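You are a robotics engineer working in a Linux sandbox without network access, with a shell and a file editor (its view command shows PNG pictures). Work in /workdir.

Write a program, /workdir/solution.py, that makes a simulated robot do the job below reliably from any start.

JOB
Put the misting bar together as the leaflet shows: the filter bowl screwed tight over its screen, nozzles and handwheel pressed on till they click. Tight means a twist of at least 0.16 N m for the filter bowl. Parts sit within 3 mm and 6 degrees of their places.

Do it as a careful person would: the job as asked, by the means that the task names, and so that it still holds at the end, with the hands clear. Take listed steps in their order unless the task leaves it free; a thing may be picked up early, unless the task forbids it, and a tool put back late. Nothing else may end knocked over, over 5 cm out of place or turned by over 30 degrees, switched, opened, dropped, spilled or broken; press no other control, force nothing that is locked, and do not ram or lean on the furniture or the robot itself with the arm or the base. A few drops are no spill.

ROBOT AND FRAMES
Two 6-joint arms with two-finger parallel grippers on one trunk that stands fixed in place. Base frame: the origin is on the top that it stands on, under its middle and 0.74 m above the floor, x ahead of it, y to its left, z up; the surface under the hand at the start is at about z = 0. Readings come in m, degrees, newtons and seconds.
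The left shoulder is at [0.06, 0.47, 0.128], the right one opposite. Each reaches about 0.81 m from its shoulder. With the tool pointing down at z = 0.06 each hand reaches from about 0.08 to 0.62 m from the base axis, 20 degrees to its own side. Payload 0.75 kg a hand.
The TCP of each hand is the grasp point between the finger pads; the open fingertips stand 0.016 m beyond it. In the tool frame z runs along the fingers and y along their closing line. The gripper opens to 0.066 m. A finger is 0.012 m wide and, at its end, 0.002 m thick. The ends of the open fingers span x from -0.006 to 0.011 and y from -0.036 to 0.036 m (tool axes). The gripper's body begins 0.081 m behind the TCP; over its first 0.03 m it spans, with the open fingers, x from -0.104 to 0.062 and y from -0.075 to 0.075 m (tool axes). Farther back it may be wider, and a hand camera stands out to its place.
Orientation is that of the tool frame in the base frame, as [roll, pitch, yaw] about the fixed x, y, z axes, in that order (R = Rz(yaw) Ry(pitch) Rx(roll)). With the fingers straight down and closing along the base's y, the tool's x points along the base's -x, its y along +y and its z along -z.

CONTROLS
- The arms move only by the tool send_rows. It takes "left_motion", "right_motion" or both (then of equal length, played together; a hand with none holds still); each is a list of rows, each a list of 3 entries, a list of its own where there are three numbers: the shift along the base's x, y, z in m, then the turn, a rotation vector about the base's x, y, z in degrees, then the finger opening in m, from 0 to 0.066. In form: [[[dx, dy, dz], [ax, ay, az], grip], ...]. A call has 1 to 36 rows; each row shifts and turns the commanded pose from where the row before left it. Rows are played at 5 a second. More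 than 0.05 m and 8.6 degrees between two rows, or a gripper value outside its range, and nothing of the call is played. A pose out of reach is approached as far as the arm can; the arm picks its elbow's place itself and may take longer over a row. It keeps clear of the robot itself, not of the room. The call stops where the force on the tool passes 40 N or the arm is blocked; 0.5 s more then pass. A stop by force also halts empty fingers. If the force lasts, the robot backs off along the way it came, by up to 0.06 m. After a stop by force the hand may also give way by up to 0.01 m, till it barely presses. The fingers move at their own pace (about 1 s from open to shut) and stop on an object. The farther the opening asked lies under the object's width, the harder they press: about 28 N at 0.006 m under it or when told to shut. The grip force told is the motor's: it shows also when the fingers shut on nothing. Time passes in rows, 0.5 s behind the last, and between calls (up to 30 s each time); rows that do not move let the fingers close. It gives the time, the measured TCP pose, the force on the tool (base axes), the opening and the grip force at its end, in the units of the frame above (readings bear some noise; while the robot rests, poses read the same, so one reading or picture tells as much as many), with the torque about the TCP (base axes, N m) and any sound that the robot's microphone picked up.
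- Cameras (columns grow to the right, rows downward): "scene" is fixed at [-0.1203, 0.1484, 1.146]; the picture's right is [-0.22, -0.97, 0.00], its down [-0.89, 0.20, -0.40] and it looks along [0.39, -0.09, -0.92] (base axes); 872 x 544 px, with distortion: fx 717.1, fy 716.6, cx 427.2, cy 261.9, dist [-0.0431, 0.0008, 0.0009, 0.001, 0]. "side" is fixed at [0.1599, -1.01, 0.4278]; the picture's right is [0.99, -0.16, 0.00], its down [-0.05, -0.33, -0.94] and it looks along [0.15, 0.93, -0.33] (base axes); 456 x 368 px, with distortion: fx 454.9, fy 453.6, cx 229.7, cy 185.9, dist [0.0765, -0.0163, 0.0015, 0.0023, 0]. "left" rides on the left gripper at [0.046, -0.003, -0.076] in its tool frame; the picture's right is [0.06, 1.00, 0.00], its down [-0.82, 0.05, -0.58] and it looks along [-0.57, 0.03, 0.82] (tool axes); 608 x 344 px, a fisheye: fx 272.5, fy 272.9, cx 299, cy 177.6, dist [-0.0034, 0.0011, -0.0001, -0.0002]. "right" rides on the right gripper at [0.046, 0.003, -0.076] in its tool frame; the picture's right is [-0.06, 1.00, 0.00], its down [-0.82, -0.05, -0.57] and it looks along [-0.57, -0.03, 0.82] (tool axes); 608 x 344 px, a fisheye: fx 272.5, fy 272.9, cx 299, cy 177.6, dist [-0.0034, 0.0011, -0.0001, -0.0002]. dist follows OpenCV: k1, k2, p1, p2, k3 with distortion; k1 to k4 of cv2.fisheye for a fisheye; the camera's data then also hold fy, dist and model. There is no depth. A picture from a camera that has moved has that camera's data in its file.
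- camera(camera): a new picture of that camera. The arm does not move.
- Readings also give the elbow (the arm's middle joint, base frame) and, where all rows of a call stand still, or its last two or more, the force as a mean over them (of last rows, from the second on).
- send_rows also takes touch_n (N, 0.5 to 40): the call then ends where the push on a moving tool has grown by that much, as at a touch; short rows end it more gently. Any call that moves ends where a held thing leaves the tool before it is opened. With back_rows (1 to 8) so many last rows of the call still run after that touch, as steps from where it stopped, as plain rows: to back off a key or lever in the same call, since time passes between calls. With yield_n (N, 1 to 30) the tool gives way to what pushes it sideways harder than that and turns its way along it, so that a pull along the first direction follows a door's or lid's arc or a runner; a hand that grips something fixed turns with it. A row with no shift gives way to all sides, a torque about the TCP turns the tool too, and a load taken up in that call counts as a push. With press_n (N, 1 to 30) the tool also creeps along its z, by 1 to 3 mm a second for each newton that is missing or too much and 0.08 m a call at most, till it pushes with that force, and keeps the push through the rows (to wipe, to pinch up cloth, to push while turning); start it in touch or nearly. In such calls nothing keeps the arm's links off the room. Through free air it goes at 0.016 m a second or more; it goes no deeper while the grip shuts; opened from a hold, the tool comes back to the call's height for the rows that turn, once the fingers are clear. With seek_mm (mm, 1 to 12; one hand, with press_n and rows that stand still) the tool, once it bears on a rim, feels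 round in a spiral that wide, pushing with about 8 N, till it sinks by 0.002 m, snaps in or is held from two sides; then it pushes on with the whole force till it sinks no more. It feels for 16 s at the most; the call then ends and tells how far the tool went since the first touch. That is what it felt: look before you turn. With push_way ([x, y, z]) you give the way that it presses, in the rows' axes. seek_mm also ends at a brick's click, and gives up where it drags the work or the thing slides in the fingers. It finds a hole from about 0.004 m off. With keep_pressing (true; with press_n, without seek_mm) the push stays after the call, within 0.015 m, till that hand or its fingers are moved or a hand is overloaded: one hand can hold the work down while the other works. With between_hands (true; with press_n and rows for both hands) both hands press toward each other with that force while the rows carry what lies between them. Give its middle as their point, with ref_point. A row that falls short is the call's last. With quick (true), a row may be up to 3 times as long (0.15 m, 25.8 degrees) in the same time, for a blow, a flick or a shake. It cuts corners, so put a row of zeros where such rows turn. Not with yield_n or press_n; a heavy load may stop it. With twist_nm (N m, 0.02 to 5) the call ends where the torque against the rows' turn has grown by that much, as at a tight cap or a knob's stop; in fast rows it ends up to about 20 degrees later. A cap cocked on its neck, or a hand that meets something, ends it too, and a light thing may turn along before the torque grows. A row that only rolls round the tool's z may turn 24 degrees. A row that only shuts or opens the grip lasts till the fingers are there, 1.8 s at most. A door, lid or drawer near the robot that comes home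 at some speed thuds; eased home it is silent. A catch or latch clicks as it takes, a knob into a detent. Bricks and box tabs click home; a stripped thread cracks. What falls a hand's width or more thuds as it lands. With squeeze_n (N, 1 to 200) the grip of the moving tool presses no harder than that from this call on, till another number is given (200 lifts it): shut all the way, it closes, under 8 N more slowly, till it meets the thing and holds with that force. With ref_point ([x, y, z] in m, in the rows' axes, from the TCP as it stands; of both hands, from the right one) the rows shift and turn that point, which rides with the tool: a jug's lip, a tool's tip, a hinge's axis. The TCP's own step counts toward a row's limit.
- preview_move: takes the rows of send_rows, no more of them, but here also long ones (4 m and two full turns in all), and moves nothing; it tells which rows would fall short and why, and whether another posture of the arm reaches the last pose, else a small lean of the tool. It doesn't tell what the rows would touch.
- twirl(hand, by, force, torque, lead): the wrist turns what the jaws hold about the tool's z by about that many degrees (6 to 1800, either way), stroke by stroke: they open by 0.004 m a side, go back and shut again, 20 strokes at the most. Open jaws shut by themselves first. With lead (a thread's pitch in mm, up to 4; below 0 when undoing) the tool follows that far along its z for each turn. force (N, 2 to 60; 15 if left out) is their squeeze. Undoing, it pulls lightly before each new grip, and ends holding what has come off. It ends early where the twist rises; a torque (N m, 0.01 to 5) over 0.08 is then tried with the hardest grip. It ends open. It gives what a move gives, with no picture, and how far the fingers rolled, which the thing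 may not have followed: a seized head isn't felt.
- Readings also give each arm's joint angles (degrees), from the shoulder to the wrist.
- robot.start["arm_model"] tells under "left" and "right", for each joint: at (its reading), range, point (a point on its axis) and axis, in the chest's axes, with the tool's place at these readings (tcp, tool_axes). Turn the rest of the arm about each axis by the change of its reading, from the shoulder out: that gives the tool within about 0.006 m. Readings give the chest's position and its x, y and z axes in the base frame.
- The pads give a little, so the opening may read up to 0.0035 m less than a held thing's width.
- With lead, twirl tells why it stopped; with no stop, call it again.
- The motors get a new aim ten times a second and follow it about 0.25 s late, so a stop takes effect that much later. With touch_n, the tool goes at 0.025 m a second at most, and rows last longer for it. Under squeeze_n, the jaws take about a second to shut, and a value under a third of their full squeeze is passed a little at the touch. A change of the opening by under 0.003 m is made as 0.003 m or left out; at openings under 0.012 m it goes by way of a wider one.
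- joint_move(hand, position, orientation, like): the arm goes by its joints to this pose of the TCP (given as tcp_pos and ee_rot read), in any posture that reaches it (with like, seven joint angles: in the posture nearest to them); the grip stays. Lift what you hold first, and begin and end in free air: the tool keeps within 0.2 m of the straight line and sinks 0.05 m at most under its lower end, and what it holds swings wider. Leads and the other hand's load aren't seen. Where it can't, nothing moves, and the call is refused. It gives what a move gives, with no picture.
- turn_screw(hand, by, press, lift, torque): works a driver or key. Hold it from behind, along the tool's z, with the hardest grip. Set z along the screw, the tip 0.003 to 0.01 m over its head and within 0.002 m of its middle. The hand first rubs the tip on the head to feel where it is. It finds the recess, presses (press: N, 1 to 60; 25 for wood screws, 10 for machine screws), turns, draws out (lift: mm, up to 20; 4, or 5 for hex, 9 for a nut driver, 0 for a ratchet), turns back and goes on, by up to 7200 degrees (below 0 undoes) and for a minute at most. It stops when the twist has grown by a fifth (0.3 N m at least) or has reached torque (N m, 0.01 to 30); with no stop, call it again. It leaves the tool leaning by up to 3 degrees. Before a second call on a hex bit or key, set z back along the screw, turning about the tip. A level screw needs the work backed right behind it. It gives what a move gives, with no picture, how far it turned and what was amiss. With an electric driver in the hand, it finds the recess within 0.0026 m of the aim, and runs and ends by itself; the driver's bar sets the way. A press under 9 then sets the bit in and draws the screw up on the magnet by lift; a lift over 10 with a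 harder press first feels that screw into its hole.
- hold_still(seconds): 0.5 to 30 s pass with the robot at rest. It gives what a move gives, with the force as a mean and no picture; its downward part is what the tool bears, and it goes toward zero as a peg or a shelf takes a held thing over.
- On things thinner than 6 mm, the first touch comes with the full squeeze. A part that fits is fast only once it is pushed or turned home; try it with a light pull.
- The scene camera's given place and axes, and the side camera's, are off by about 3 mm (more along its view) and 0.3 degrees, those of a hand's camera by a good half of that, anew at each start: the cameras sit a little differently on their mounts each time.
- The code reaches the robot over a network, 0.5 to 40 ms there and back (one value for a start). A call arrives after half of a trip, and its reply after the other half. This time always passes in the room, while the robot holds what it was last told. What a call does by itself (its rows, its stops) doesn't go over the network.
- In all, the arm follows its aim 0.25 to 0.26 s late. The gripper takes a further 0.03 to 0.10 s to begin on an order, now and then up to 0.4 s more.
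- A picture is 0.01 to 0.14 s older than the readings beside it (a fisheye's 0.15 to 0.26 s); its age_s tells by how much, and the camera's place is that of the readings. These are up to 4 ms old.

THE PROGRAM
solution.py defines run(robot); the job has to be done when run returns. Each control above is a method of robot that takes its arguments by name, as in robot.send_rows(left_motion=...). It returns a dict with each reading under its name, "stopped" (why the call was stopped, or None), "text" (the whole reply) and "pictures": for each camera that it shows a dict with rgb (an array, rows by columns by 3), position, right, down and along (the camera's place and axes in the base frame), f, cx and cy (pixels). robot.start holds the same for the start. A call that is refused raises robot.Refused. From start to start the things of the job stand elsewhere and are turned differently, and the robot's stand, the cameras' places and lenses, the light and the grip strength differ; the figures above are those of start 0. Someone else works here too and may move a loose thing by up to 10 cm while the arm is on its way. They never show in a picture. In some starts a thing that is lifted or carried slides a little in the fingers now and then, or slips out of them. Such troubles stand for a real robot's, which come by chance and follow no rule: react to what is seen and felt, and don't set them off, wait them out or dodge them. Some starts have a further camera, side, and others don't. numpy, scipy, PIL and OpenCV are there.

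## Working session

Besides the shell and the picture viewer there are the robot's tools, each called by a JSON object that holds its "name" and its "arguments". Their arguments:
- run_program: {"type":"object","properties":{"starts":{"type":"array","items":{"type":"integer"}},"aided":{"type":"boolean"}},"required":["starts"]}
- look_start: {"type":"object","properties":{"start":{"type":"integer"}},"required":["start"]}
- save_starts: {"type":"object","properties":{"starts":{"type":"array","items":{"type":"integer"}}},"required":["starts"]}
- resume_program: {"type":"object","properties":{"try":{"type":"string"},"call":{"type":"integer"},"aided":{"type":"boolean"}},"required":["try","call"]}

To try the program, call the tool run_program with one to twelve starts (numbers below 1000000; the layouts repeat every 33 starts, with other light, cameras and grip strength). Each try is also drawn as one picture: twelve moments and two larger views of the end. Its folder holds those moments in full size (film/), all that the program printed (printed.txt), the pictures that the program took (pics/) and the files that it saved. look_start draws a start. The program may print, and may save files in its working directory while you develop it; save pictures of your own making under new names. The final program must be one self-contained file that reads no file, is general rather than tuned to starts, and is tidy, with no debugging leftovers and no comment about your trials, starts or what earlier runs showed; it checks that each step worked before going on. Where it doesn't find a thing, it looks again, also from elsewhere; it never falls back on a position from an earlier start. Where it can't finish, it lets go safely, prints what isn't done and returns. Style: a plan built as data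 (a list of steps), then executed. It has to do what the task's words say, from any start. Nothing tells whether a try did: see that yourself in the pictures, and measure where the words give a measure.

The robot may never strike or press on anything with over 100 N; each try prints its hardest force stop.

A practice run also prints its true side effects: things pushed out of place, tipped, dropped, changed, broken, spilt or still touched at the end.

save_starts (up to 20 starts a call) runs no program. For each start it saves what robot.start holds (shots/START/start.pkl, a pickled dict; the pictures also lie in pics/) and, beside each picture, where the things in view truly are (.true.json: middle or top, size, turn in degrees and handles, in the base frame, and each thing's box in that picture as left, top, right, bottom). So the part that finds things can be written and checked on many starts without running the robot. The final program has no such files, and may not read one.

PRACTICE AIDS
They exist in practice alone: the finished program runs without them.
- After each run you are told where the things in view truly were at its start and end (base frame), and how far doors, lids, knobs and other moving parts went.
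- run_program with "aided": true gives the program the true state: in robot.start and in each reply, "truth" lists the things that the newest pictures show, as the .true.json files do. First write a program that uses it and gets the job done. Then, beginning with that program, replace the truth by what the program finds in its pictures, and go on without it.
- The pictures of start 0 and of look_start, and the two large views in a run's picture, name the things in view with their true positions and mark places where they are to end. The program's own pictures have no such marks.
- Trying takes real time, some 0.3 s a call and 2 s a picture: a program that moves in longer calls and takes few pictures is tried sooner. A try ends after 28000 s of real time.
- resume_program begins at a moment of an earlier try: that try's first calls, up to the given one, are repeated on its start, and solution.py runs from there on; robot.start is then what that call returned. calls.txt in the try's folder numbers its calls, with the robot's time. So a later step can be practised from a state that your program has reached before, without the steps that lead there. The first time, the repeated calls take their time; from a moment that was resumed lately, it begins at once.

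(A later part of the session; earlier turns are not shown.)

View /workdir/dev/a.png

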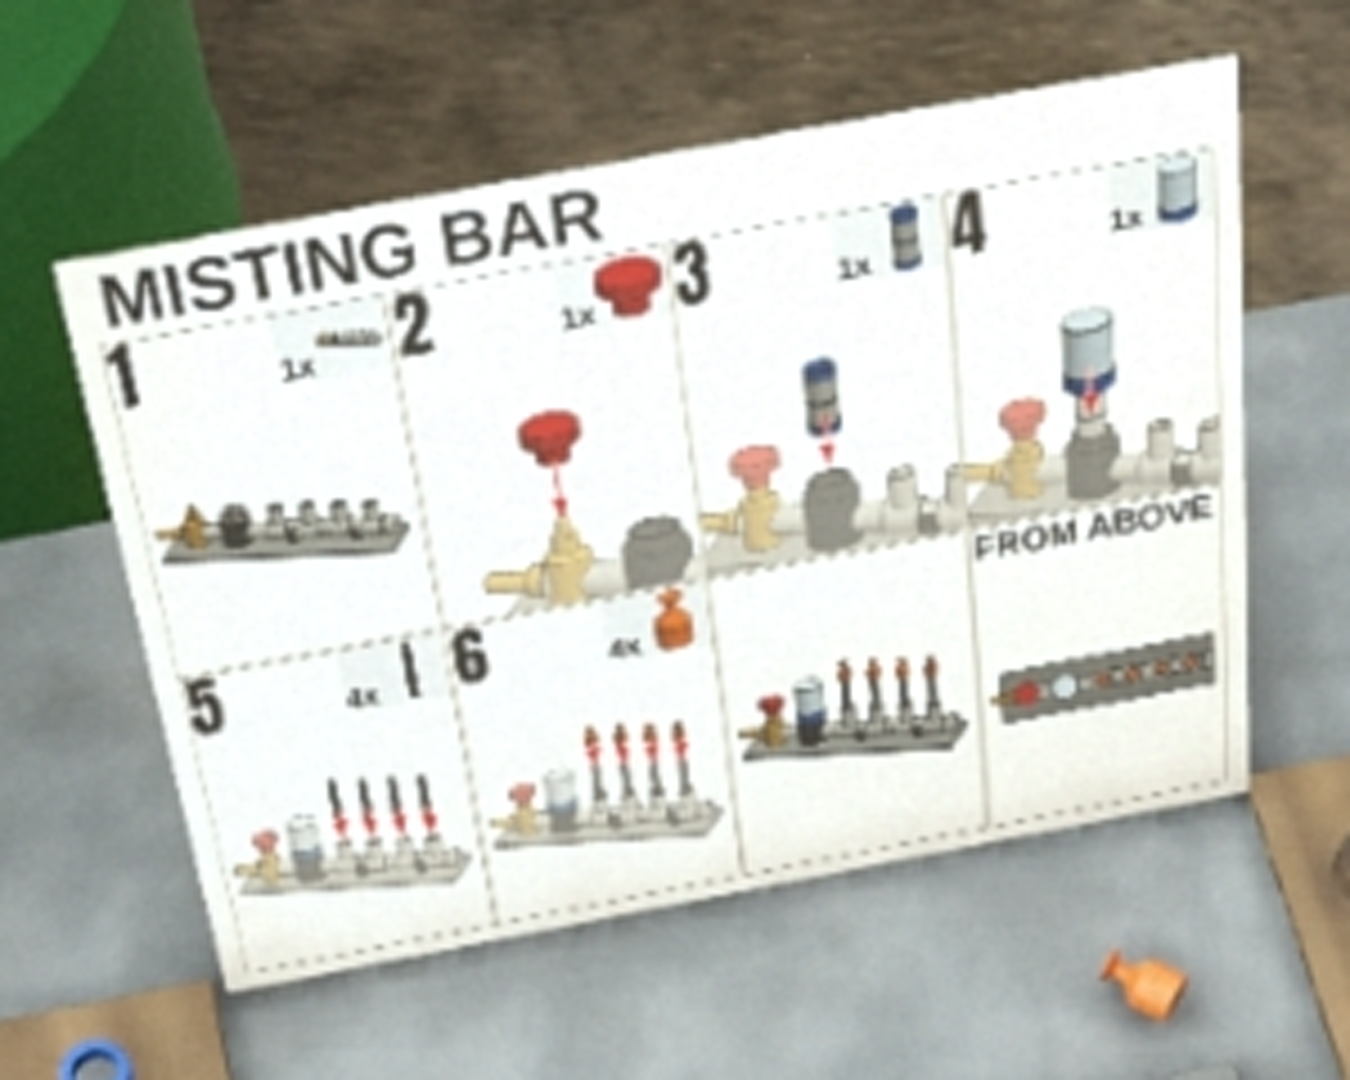

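View /workdir/dev/b.png

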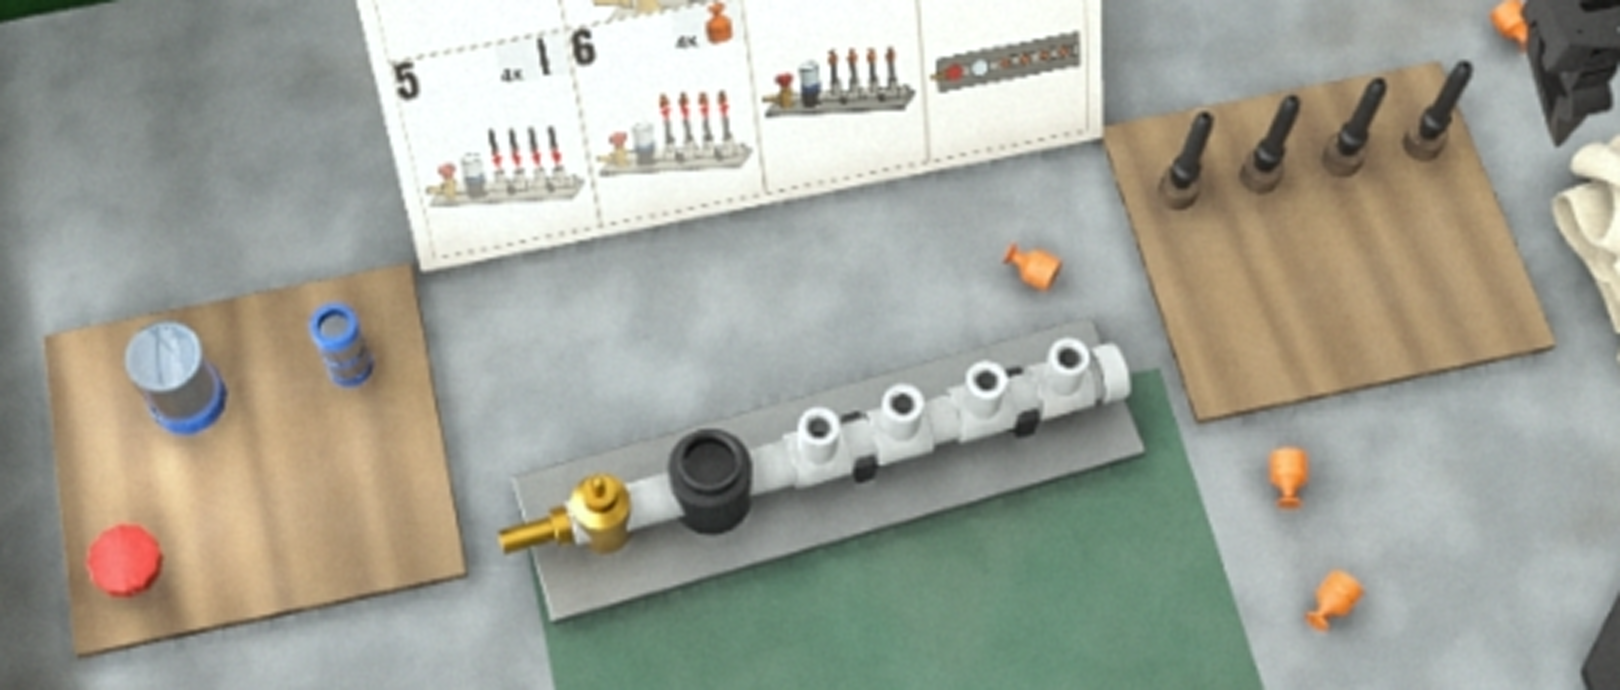

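View /workdir/dev/c.png

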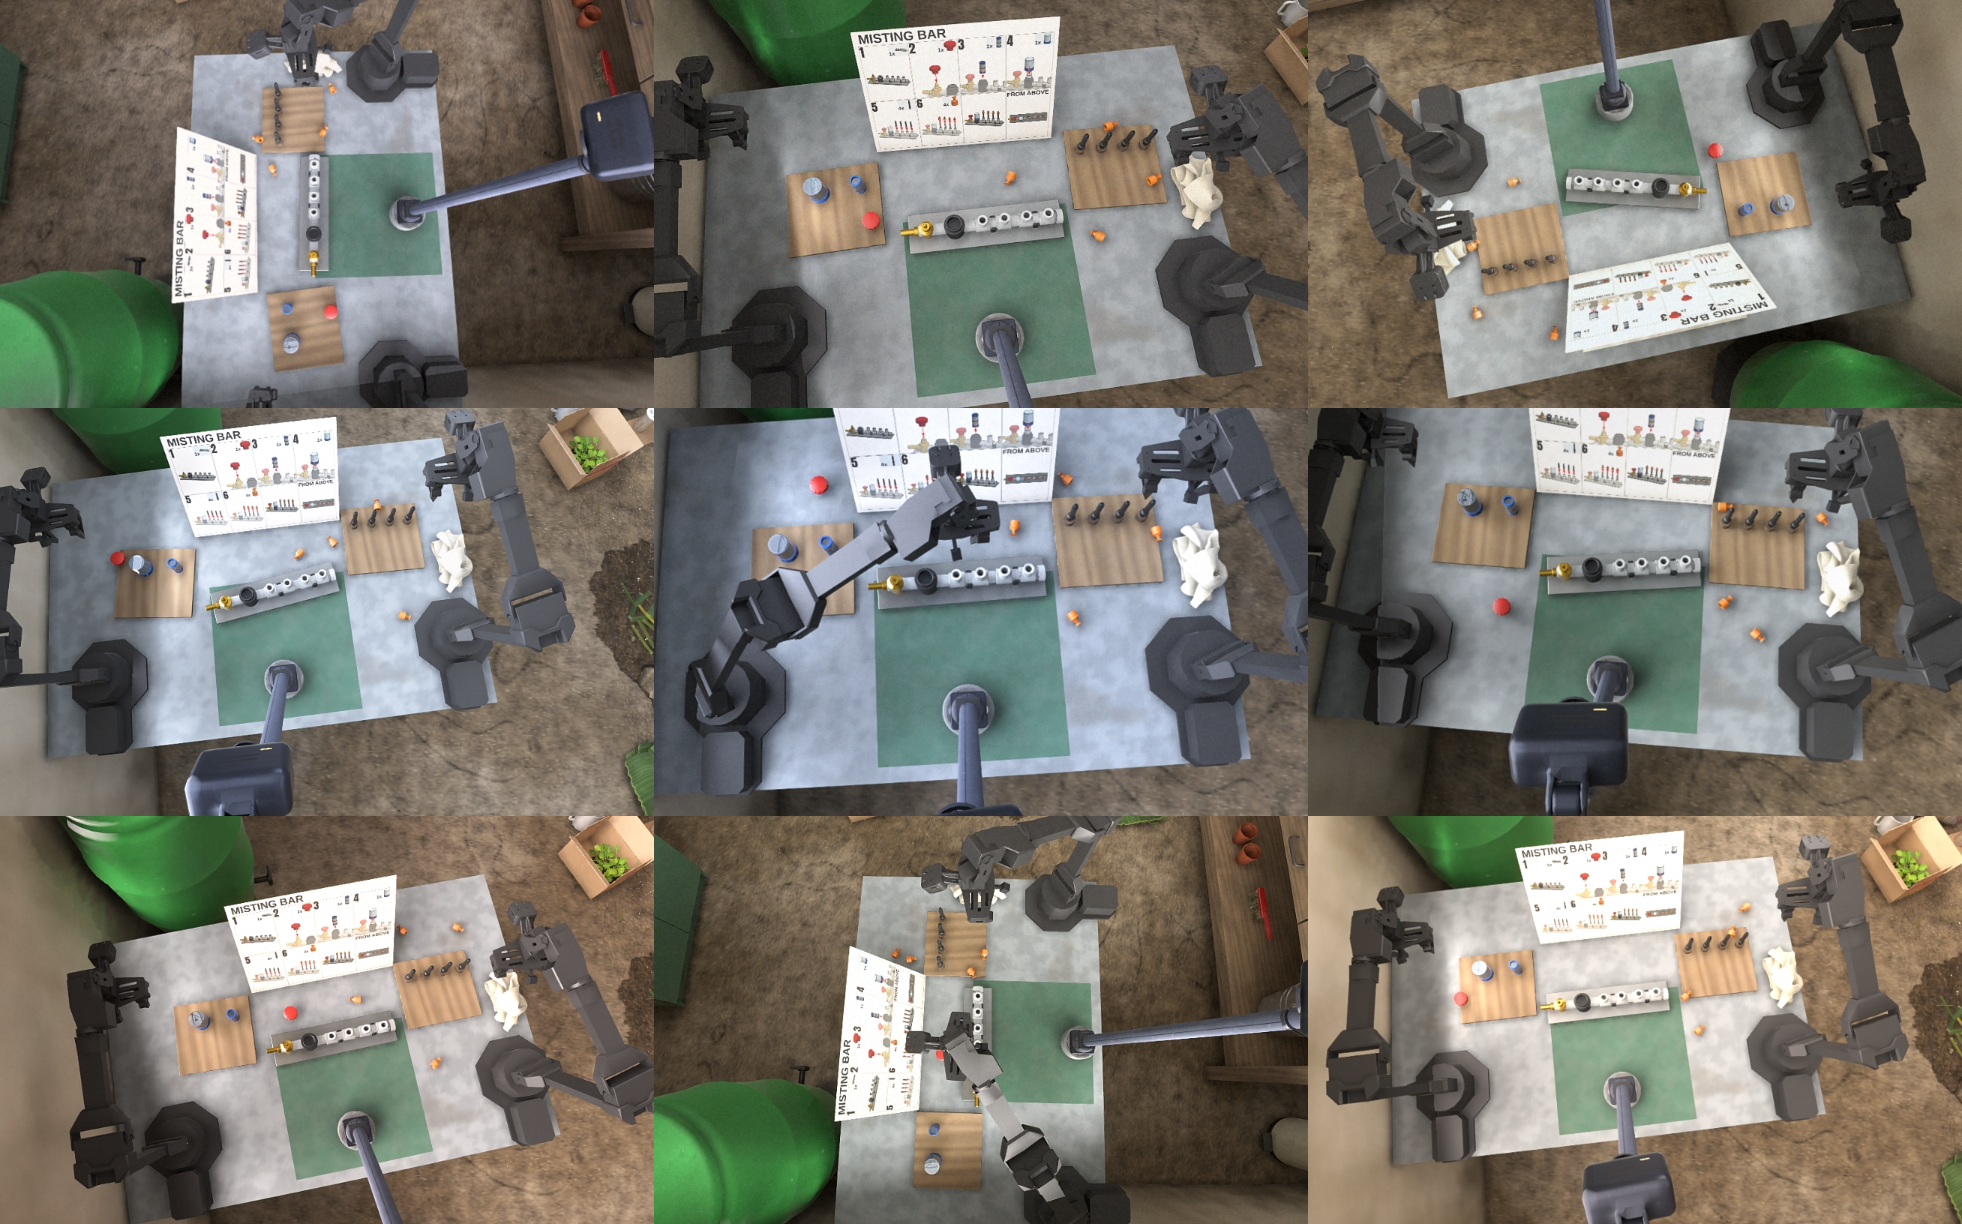

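```bash
cd /workdir; python3 -c "
import cv2, numpy as np
for n,r in (('c',range(10,22)),('d',range(21,33))):
    ims=[cv2.resize(cv2.imread(f'shots/{i}/pics/000_scene.png'),(654,408)) for i in r]
    cv2.imwrite(f'dev/{n}.png',np.vstack([np.hstack(ims[i*3:i*3+3]) for i in range(4)]))
"; grep -E "^[0-9]" dev/truths.txt | cut -c1-150; grep pipe dev/truths.txt | awk '{print $3,$4,$5,$9}' | tr '\n' ';'; echo; grep handwheel dev/truths.txt| awk '{print $3,$4,$5,$9,$10}' | tr '\n' ';'; echo; grep leaflet dev/truths.txt; grep nozzle dev/truths.txt | awk '{print $4,$5,$6,$10,$11}' | tr '\n' ';'; echo; grep -c nozzle dev/truths.txt; awk '{print $1,$2}' dev/truths.txt | grep -vE "^[0-9]" | sort | uniq -c
```

```text
0 ['scene', 'right', 'left', 'side'] [-0.1203  0.1484  1.146 ] 717.1 (544, 872, 3) [0.3955, 0.4688, 0.2549] [0.3121, -0.3786, 0.2611]
1 ['scene', 'right', 'left', 'side'] [0.2665 0.1439 1.1229] 491.6 (544, 872, 3) [0.3946, 0.4717, 0.2024] [0.2891, -0.3031, 0.3298]
2 ['scene', 'right', 'left', 'side'] [-0.0089  0.0534  1.0929] 647.3 (544, 872, 3) [0.3959, 0.4687, 0.2679] [0.2639, -0.3801, 0.274]
3 ['scene', 'right', 'left', 'side'] [ 0.4722 -0.0562  1.1558] 593.2 (544, 872, 3) [0.3943, 0.4682, 0.2021] [0.3241, -0.3691, 0.3282]
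4 ['scene', 'right', 'left', 'side'] [-0.0473 -0.0864  1.1198] 546.7 (544, 872, 3) [0.3943, 0.4714, 0.2019] [0.3296, -0.4128, 0.3227]
5 ['scene', 'right', 'left', 'side'] [-0.0124 -0.0094  1.0977] 717.1 (544, 872, 3) [0.2869, 0.0147, 0.2241] [0.3294, -0.3508, 0.2813]
6 ['scene', 'right', 'left', 'side'] [-0.0965 -0.043   1.1702] 700.1 (544, 872, 3) [0.3942, 0.4691, 0.2015] [0.3036, -0.3367, 0.352]
7 ['scene', 'right', 'left', 'side'] [0.1141 0.0753 1.1938] 560.7 (544, 872, 3) [0.3953, 0.4693, 0.2436] [0.3054, -0.4165, 0.2503]
8 ['scene', 'right', 'left', 'side'] [0.3154 0.0833 1.0649] 451.8 (544, 872, 3) [0.3505, 0.0389, 0.225] [0.3133, -0.2784, 0.338]
9 ['scene', 'right', 'left', 'side'] [-0.0204 -0.002   1.1813] 556.9 (544, 872, 3) [0.3946, 0.4694, 0.2018] [0.3216, -0.4292, 0.3457]
10 ['scene', 'right', 'left', 'side'] [ 0.2362 -0.2084  1.4349] 717.1 (544, 872, 3) [0.3484, 0.0522, 0.2245] [0.3447, -0.2924, 0.2739]
11 ['scene', 'right', 'left', 'side'] [-0.0222  0.1514  1.09  ] 673.5 (544, 872, 3) [0.3955, 0.4678, 0.2561] [0.3263, -0.3916, 0.2629]
12 ['scene', 'right', 'left', 'side'] [0.1713 0.0892 1.1105] 631.7 (544, 872, 3) [0.3945, 0.4682, 0.202] [0.3508, -0.4302, 0.3241]
13 ['scene', 'right', 'left', 'side'] [-0.0504 -0.0155  1.0979] 717.1 (544, 872, 3) [0.2871, 0.0171, 0.2249] [0.2952, -0.297, 0.3454]
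14 ['scene', 'right', 'left', 'side'] [-0.0099  0.0398  1.1176] 613.4 (544, 872, 3) [0.3948, 0.4698, 0.2021] [0.3121, -0.4822, 0.3444]
15 ['scene', 'right', 'left', 'side'] [-0.0407  0.0751  1.0891] 684.1 (544, 872, 3) [0.3943, 0.4693, 0.2015] [0.2977, -0.4209, 0.3272]
16 ['scene', 'right', 'left', 'side'] [-0.1136 -0.0543  1.0955] 680.5 (544, 872, 3) [0.396, 0.4686, 0.2841] [0.283, -0.4308, 0.2915]
17 ['scene', 'right', 'left', 'side'] [-0.0635  0.0301  1.11  ] 717.1 (544, 872, 3) [0.3938, 0.4718, 0.2013] [0.2682, -0.3218, 0.3523]
18 ['scene', 'right', 'left', 'side'] [0.4493 0.0411 1.1228] 512.0 (544, 872, 3) [0.3942, 0.4721, 0.2017] [0.2783, -0.3135, 0.3432]
19 ['scene', 'right', 'left', 'side'] [0.1275 0.097  1.1344] 636.8 (544, 872, 3) [0.3947, 0.4689, 0.2437] [0.4214, -0.4253, 0.2507]
20 ['scene', 'right', 'left', 'side'] [0.3786 0.1699 1.1171] 457.8 (544, 872, 3) [0.3943, 0.47, 0.202] [0.3357, -0.4768, 0.3279]
21 ['scene', 'right', 'left', 'side'] [-0.1067 -0.2363  1.3769] 717.1 (544, 872, 3) [0.394, 0.4697, 0.2018] [0.3053, -0.38, 0.3277]
22 ['scene', 'right', 'left', 'side'] [ 0.0223 -0.1043  1.1178] 624.3 (544, 872, 3) [0.395, 0.4698, 0.2451] [0.3196, -0.4724, 0.2517]
23 ['scene', 'right', 'left', 'side'] [-0.1299 -0.047   1.0426] 717.1 (544, 872, 3) [0.3449, 0.0721, 0.2249] [0.3224, -0.2669, 0.298]
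24 ['scene', 'right', 'left', 'side'] [-0.1191  0.269   1.3735] 717.1 (544, 872, 3) [0.3491, 0.0478, 0.2248] [0.3572, -0.3299, 0.2913]
25 ['scene', 'right', 'left', 'side'] [-0.0379  0.14    1.1016] 717.1 (544, 872, 3) [0.3944, 0.4691, 0.2017] [0.2885, -0.3036, 0.3516]
26 ['scene', 'right', 'left', 'side'] [-0.0754  0.113   1.1265] 717.1 (544, 872, 3) [0.3945, 0.4694, 0.2022] [0.2913, -0.3013, 0.3414]
27 ['scene', 'right', 'left', 'side'] [-0.2399  0.1402  1.3939] 717.1 (544, 872, 3) [0.3944, 0.4684, 0.2016] [0.2654, -0.3881, 0.3516]
28 ['scene', 'right', 'left', 'side'] [-0.0212 -0.301   1.0784] 717.1 (544, 872, 3) [0.2877, 0.0107, 0.2248] [0.3882, -0.4001, 0.2896]
29 ['scene', 'right', 'left', 'side'] [ 0.7016 -0.1298  1.3926] 717.1 (544, 872, 3) [0.2881, -0.0021, 0.2255] [0.311, -0.281, 0.3186]
30 ['scene', 'right', 'left', 'side'] [ 0.1621 -0.1123  1.2412] 561.5 (544, 872, 3) [0.396, 0.471, 0.2766] [0.287, -0.4194, 0.2827]
31 ['scene', 'right', 'left', 'side'] [ 0.5391 -0.0436  1.145 ] 717.1 (544, 872, 3) [0.3964, 0.4699, 0.2878] [0.3067, -0.2836, 0.2943]
32 ['scene', 'right', 'left', 'side'] [ 0.1702 -0.0444  1.149 ] 528.8 (544, 872, 3) [0.396, 0.4682, 0.2943] [0.2868, -0.3773, 0.301]
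[0.309, 0.015, 0.04] -86.0;[0.279, -0.005, 0.04] -92.0;[0.246, 0.004, 0.04] -91.0;[0.247, 0.008, 0.04] -105.0;[0.24, 0.009, 0.04] -82.0;[0.264, 0.008, 0.04] -89.0;[0.249, -0.001, 0.04] -82.0;[0.257, 0.016, 0.04] -89.0;[0.311, 0.014, 0.04] -89.0;[0.255, 0.021, 0.04] -90.0;[0.293, 0.015, 0.04] -86.0;[0.279, 0.008, 0.04] -94.0;[0.231, 0.002, 0.04] -93.0;[0.268, 0.021, 0.04] -92.0;[0.247, 0.0, 0.04] -78.0;[0.24, -0.004, 0.04] -88.0;[0.259, 0.016, 0.04] -92.0;[0.244, 0.018, 0.04] -92.0;[0.302, -0.032, 0.04] -88.0;[0.291, 0.016, 0.04] -101.0;[0.29, 0.013, 0.04] -99.0;[0.258, 0.016, 0.04] -87.0;[0.252, -0.004, 0.04] -86.0;[0.255, 0.004, 0.04] -90.0;[0.232, -0.002, 0.04] -96.0;[0.255, -0.001, 0.04] -89.0;[0.252, 0.018, 0.04] -88.0;[0.309, -0.046, 0.04] -91.0;[0.24, 0.012, 0.04] -91.0;[0.259, 0.014, 0.04] -93.0;[0.298, -0.046, 0.04] -94.0;[0.241, 0.014, 0.04] -87.0;[0.253, -0.007, 0.04] -90.0;
[0.331, 0.402, 0.022] 57.0 0;[0.238, 0.279, 0.022] -161.0 0;[0.285, 0.251, 0.022] 165.0 0;[0.19, 0.234, 0.014] 91.0 0;[0.389, 0.43, 0.022] 159.0 0;[0.496, 0.295, 0.014] -31.0 0;[0.143, 0.257, 0.014] -151.0 0;[0.35, 0.115, 0.014] -77.0 0;[0.418, 0.044, 0.014] 159.0 0;[0.308, 0.43, 0.022] -108.0 0;[0.538, 0.304, 0.014] -121.0 0;[0.19, 0.305, 0.014] 142.0 0;[0.529, 0.252, 0.014] 95.0 0;[0.268, 0.275, 0.022] -122.0 0;[0.286, 0.365, 0.022] -153.0 0;[0.163, 0.312, 0.014] 71.0 0;[0.382, 0.045, 0.014] 58.0 0;[0.375, 0.121, 0.014] -152.0 0;[0.206, 0.217, 0.014] -156.0 0;[0.371, 0.495, 0.014] -102.0 180;[0.571, 0.325, 0.014] -16.0 0;[0.26, 0.34, 0.022] 20.0 0;[0.551, 0.369, 0.014] -35.0 0;[0.317, 0.232, 0.022] -163.0 0;[0.405, 0.425, 0.022] -111.0 0;[0.159, 0.341, 0.014] 2.0 0;[0.52, 0.293, 0.014] 157.0 0;[0.203, 0.177, 0.014] -154.0 0;[0.21, 0.369, 0.022] -136.0 0;[0.385, 0.085, 0.014] -164.0 0;[0.366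, 0.183, 0.022] -171.0 0;[0.379, 0.141, 0.014] 67.0 0;[0.344, 0.175, 0.014] -114.0 0;
     leaflet [0.53, 0.005, 0.133] [0.42, 0.193, 0.265] -90.0 0 [0.0, 0.265]
     leaflet [0.58, 0.005, 0.133] [0.42, 0.193, 0.265] -90.0 0 [0.0, 0.265]
     leaflet [0.58, 0.005, 0.133] [0.42, 0.193, 0.265] -90.0 0 [0.0, 0.265]
     leaflet [0.53, 0.005, 0.133] [0.42, 0.193, 0.265] -90.0 0 [0.0, 0.265]
     leaflet [0.53, 0.005, 0.133] [0.42, 0.193, 0.265] -90.0 0 [0.0, 0.265]
     leaflet [0.548, 0.015, 0.133] [0.42, 0.193, 0.265] -88.0 0 [0.0, 0.265]
     leaflet [0.553, -0.018, 0.133] [0.42, 0.193, 0.265] -89.0 0 [0.0, 0.265]
     leaflet [0.53, 0.005, 0.133] [0.42, 0.193, 0.265] -90.0 0 [0.0, 0.265]
     leaflet [0.548, -0.001, 0.133] [0.42, 0.193, 0.265] -88.0 0 [0.0, 0.265]
[0.168, -0.244, 0.01] 127.0 90;[0.501, -0.48, 0.01] 104.0 92;[0.407, -0.138, 0.01] 46.0 90;[0.243, -0.244, 0.01] 162.0 90;[0.453, -0.25, 0.013] -18.0 115;[0.243, -0.268, 0.018] -122.0 90;[0.404, -0.146, 0.01] 111.0 90;[0.213, -0.417, 0.01] -156.0 92;[0.309, -0.408, 0.018] -70.0 90;[0.195, -0.251, 0.01] 56.0 90;[0.352, -0.074, 0.01] 146.0 90;[0.455, -0.335, 0.018] -76.0 90;[0.565, -0.265, 0.01] 158.0 90;[0.477, -0.451, 0.01] -166.0 90;[0.308, -0.432, 0.012] -152.0 79;[0.163, -0.303, 0.01] 98.0 90;[0.13, -0.345, 0.01] -112.0 90;[0.462, -0.318, 0.018] -1.0 90;[0.342, -0.075, 0.01] 131.0 90;[0.37, -0.174, 0.01] 34.0 90;[0.375, -0.12, 0.01] 169.0 90;[0.342, -0.421, 0.018] -172.0 90;[0.484, -0.239, 0.01] 47.0 90;[0.172, -0.229, 0.01] -151.0 90;[0.415, -0.469, 0.01] 131.0 92;[0.196, -0.245, 0.01] -45.0 90;[0.424, -0.234, 0.018] -41.0 90;[0.124, -0.319, 0.01] -131.0 90;[0.509, -0.424, 0.01] -130.0 90;[0.355, -0.074, 0.01] 74.0 90;[0.537, -0.256, 0.01] 32.0 90;[0.133, -0.259, 0.01] -55.0 90;[0.531, -0.258, 0.01] -170.0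 90;[0.297, -0.275, 0.018] 85.0 90;[0.334, -0.213, 0.018] 126.0 90;[0.583, -0.277, 0.01] -115.0 90;[0.5, -0.43, 0.01] 112.0 90;[0.245, -0.213, 0.018] -54.0 90;[0.425, -0.378, 0.018] -19.0 90;[0.144, -0.238, 0.01] -59.0 90;[0.416, 0.044, 0.01] -111.0 90;[0.4, -0.07, 0.01] 71.0 90;[0.399, -0.018, 0.01] -176.0 90;[0.435, -0.128, 0.01] -111.0 90;[0.372, -0.121, 0.01] -160.0 90;[0.569, -0.364, 0.01] -110.0 90;[0.218, -0.348, 0.015] 174.0 0;[0.35, -0.368, 0.018] -41.0 90;[0.37, -0.164, 0.01] 107.0 90;[0.223, -0.26, 0.01] 97.0 90;[0.294, -0.303, 0.018] 44.0 90;[0.438, -0.305, 0.018] 17.0 90;[0.207, -0.214, 0.01] -68.0 90;[0.269, -0.446, 0.01] -72.0 90;[0.184, -0.267, 0.01] 101.0 90;[0.362, -0.161, 0.01] 32.0 90;[0.526, -0.37, 0.01] 127.0 90;[0.26, -0.393, 0.018] 166.0 90;[0.214, -0.275, 0.01] -29.0 90;[0.16, -0.272, 0.01] 168.0 90;[0.195, -0.281, 0.01] -160.0 90;[0.371, -0.146, 0.01] 94.0 90;[0.451, -0.346, 0.012] -46.0 79;[0.261, -0.318, 0.018] -55.0 90;[0.249, -0.235, 0.018] -169.0 90;[0.361, -0.091, 0.01] 156.0 90;[0.305, -0.182, 0.01] 94.0 90;[0.417, -0.422, 0.018] -148.0 90;[0.485, -0.385, 0.01] 117.0 90;[0.346, -0.132, 0.01] 104.0 90;[0.153, -0.279, 0.01] 49.0 90;[0.322, -0.242, 0.018] 100.0 90;[0.4, -0.077, 0.01] -105.0 90;[0.425, -0.217, 0.01] 92.0 90;[0.39, -0.285, 0.018] 12.0 90;[0.284, -0.275, 0.012] 124.0 79;[0.555, -0.353, 0.01] -78.0 90;[0.495, -0.235, 0.012] 43.0 79;[0.433, -0.075, 0.01] 89.0 90;[0.519, -0.344, 0.01] -131.0 90;[0.344, -0.229, 0.018] -44.0 90;[0.433, -0.233, 0.018] 174.0 90;[0.514, -0.371, 0.01] 118.0 90;[0.346, -0.445, 0.01] -107.0 90;[0.259, -0.22, 0.018] -85.0 90;[0.47, -0.271, 0.01] 157.0 90;[0.197, -0.278, 0.01] -38.0 92;[0.328, -0.369, 0.018] -114.0 90;[0.25, -0.324, 0.018] 86.0 90;[0.378, -0.069, 0.01] -120.0 90;[0.354, -0.015, 0.01] -40.0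 90;[0.389, -0.128, 0.01] -78.0 90;[0.376, 0.087, 0.01] 4.0 90;[0.133, -0.269, 0.01] -10.0 90;[0.245, -0.426, 0.018] 43.0 90;[0.381, -0.112, 0.01] -102.0 90;[0.335, 0.041, 0.01] -7.0 90;[0.593, -0.268, 0.01] -84.0 90;[0.252, -0.249, 0.018] 77.0 90;[0.423, -0.262, 0.018] -147.0 90;[0.487, -0.397, 0.01] 47.0 92;[0.177, -0.286, 0.01] -105.0 90;[0.263, -0.414, 0.018] 158.0 90;[0.379, -0.092, 0.01] 124.0 90;[0.336, -0.054, 0.01] -153.0 90;[0.548, -0.301, 0.01] 33.0 90;[0.508, -0.397, 0.01] -34.0 90;[0.151, -0.278, 0.01] 130.0 90;[0.218, -0.291, 0.01] -110.0 90;[0.517, -0.333, 0.01] -1.0 90;[0.314, -0.374, 0.018] -52.0 90;[0.277, -0.238, 0.01] 100.0 90;[0.342, -0.043, 0.01] -164.0 90;[0.36, 0.065, 0.01] 89.0 90;[0.479, -0.449, 0.01] -147.0 90;[0.47, -0.293, 0.01] -42.0 90;[0.577, -0.343, 0.01] -121.0 90;[0.476, -0.285, 0.01] 13.0 90;[0.348, 0.02, 0.01] 42.0 90;[0.373, -0.062, 0.01] 127.0 90;[0.149, -0.27, 0.01] 175.0 90;[0.623, -0.471, 0.01] -53.0 90;[0.402, -0.05, 0.01] -116.0 90;[0.479, -0.292, 0.018] -77.0 90;[0.373, -0.089, 0.01] 142.0 90;[0.397, -0.514, 0.01] -80.0 90;[0.256, -0.21, 0.018] -1.0 90;[0.498, -0.337, 0.01] 88.0 90;[0.285, -0.298, 0.018] 19.0 90;[0.247, -0.443, 0.015] -120.0 0;[0.525, -0.258, 0.01] -31.0 90;[0.134, -0.337, 0.01] -109.0 90;
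132
    132 black riser
     33 filter bowl
     33 filter screen
      4 leaflet [0.53,
      2 leaflet [0.548,
      1 leaflet [0.553,
      2 leaflet [0.58,
     33 misting pipe
    132 orange mist
     68 parts board
     33 red handwheel
     33 seed cloth
```

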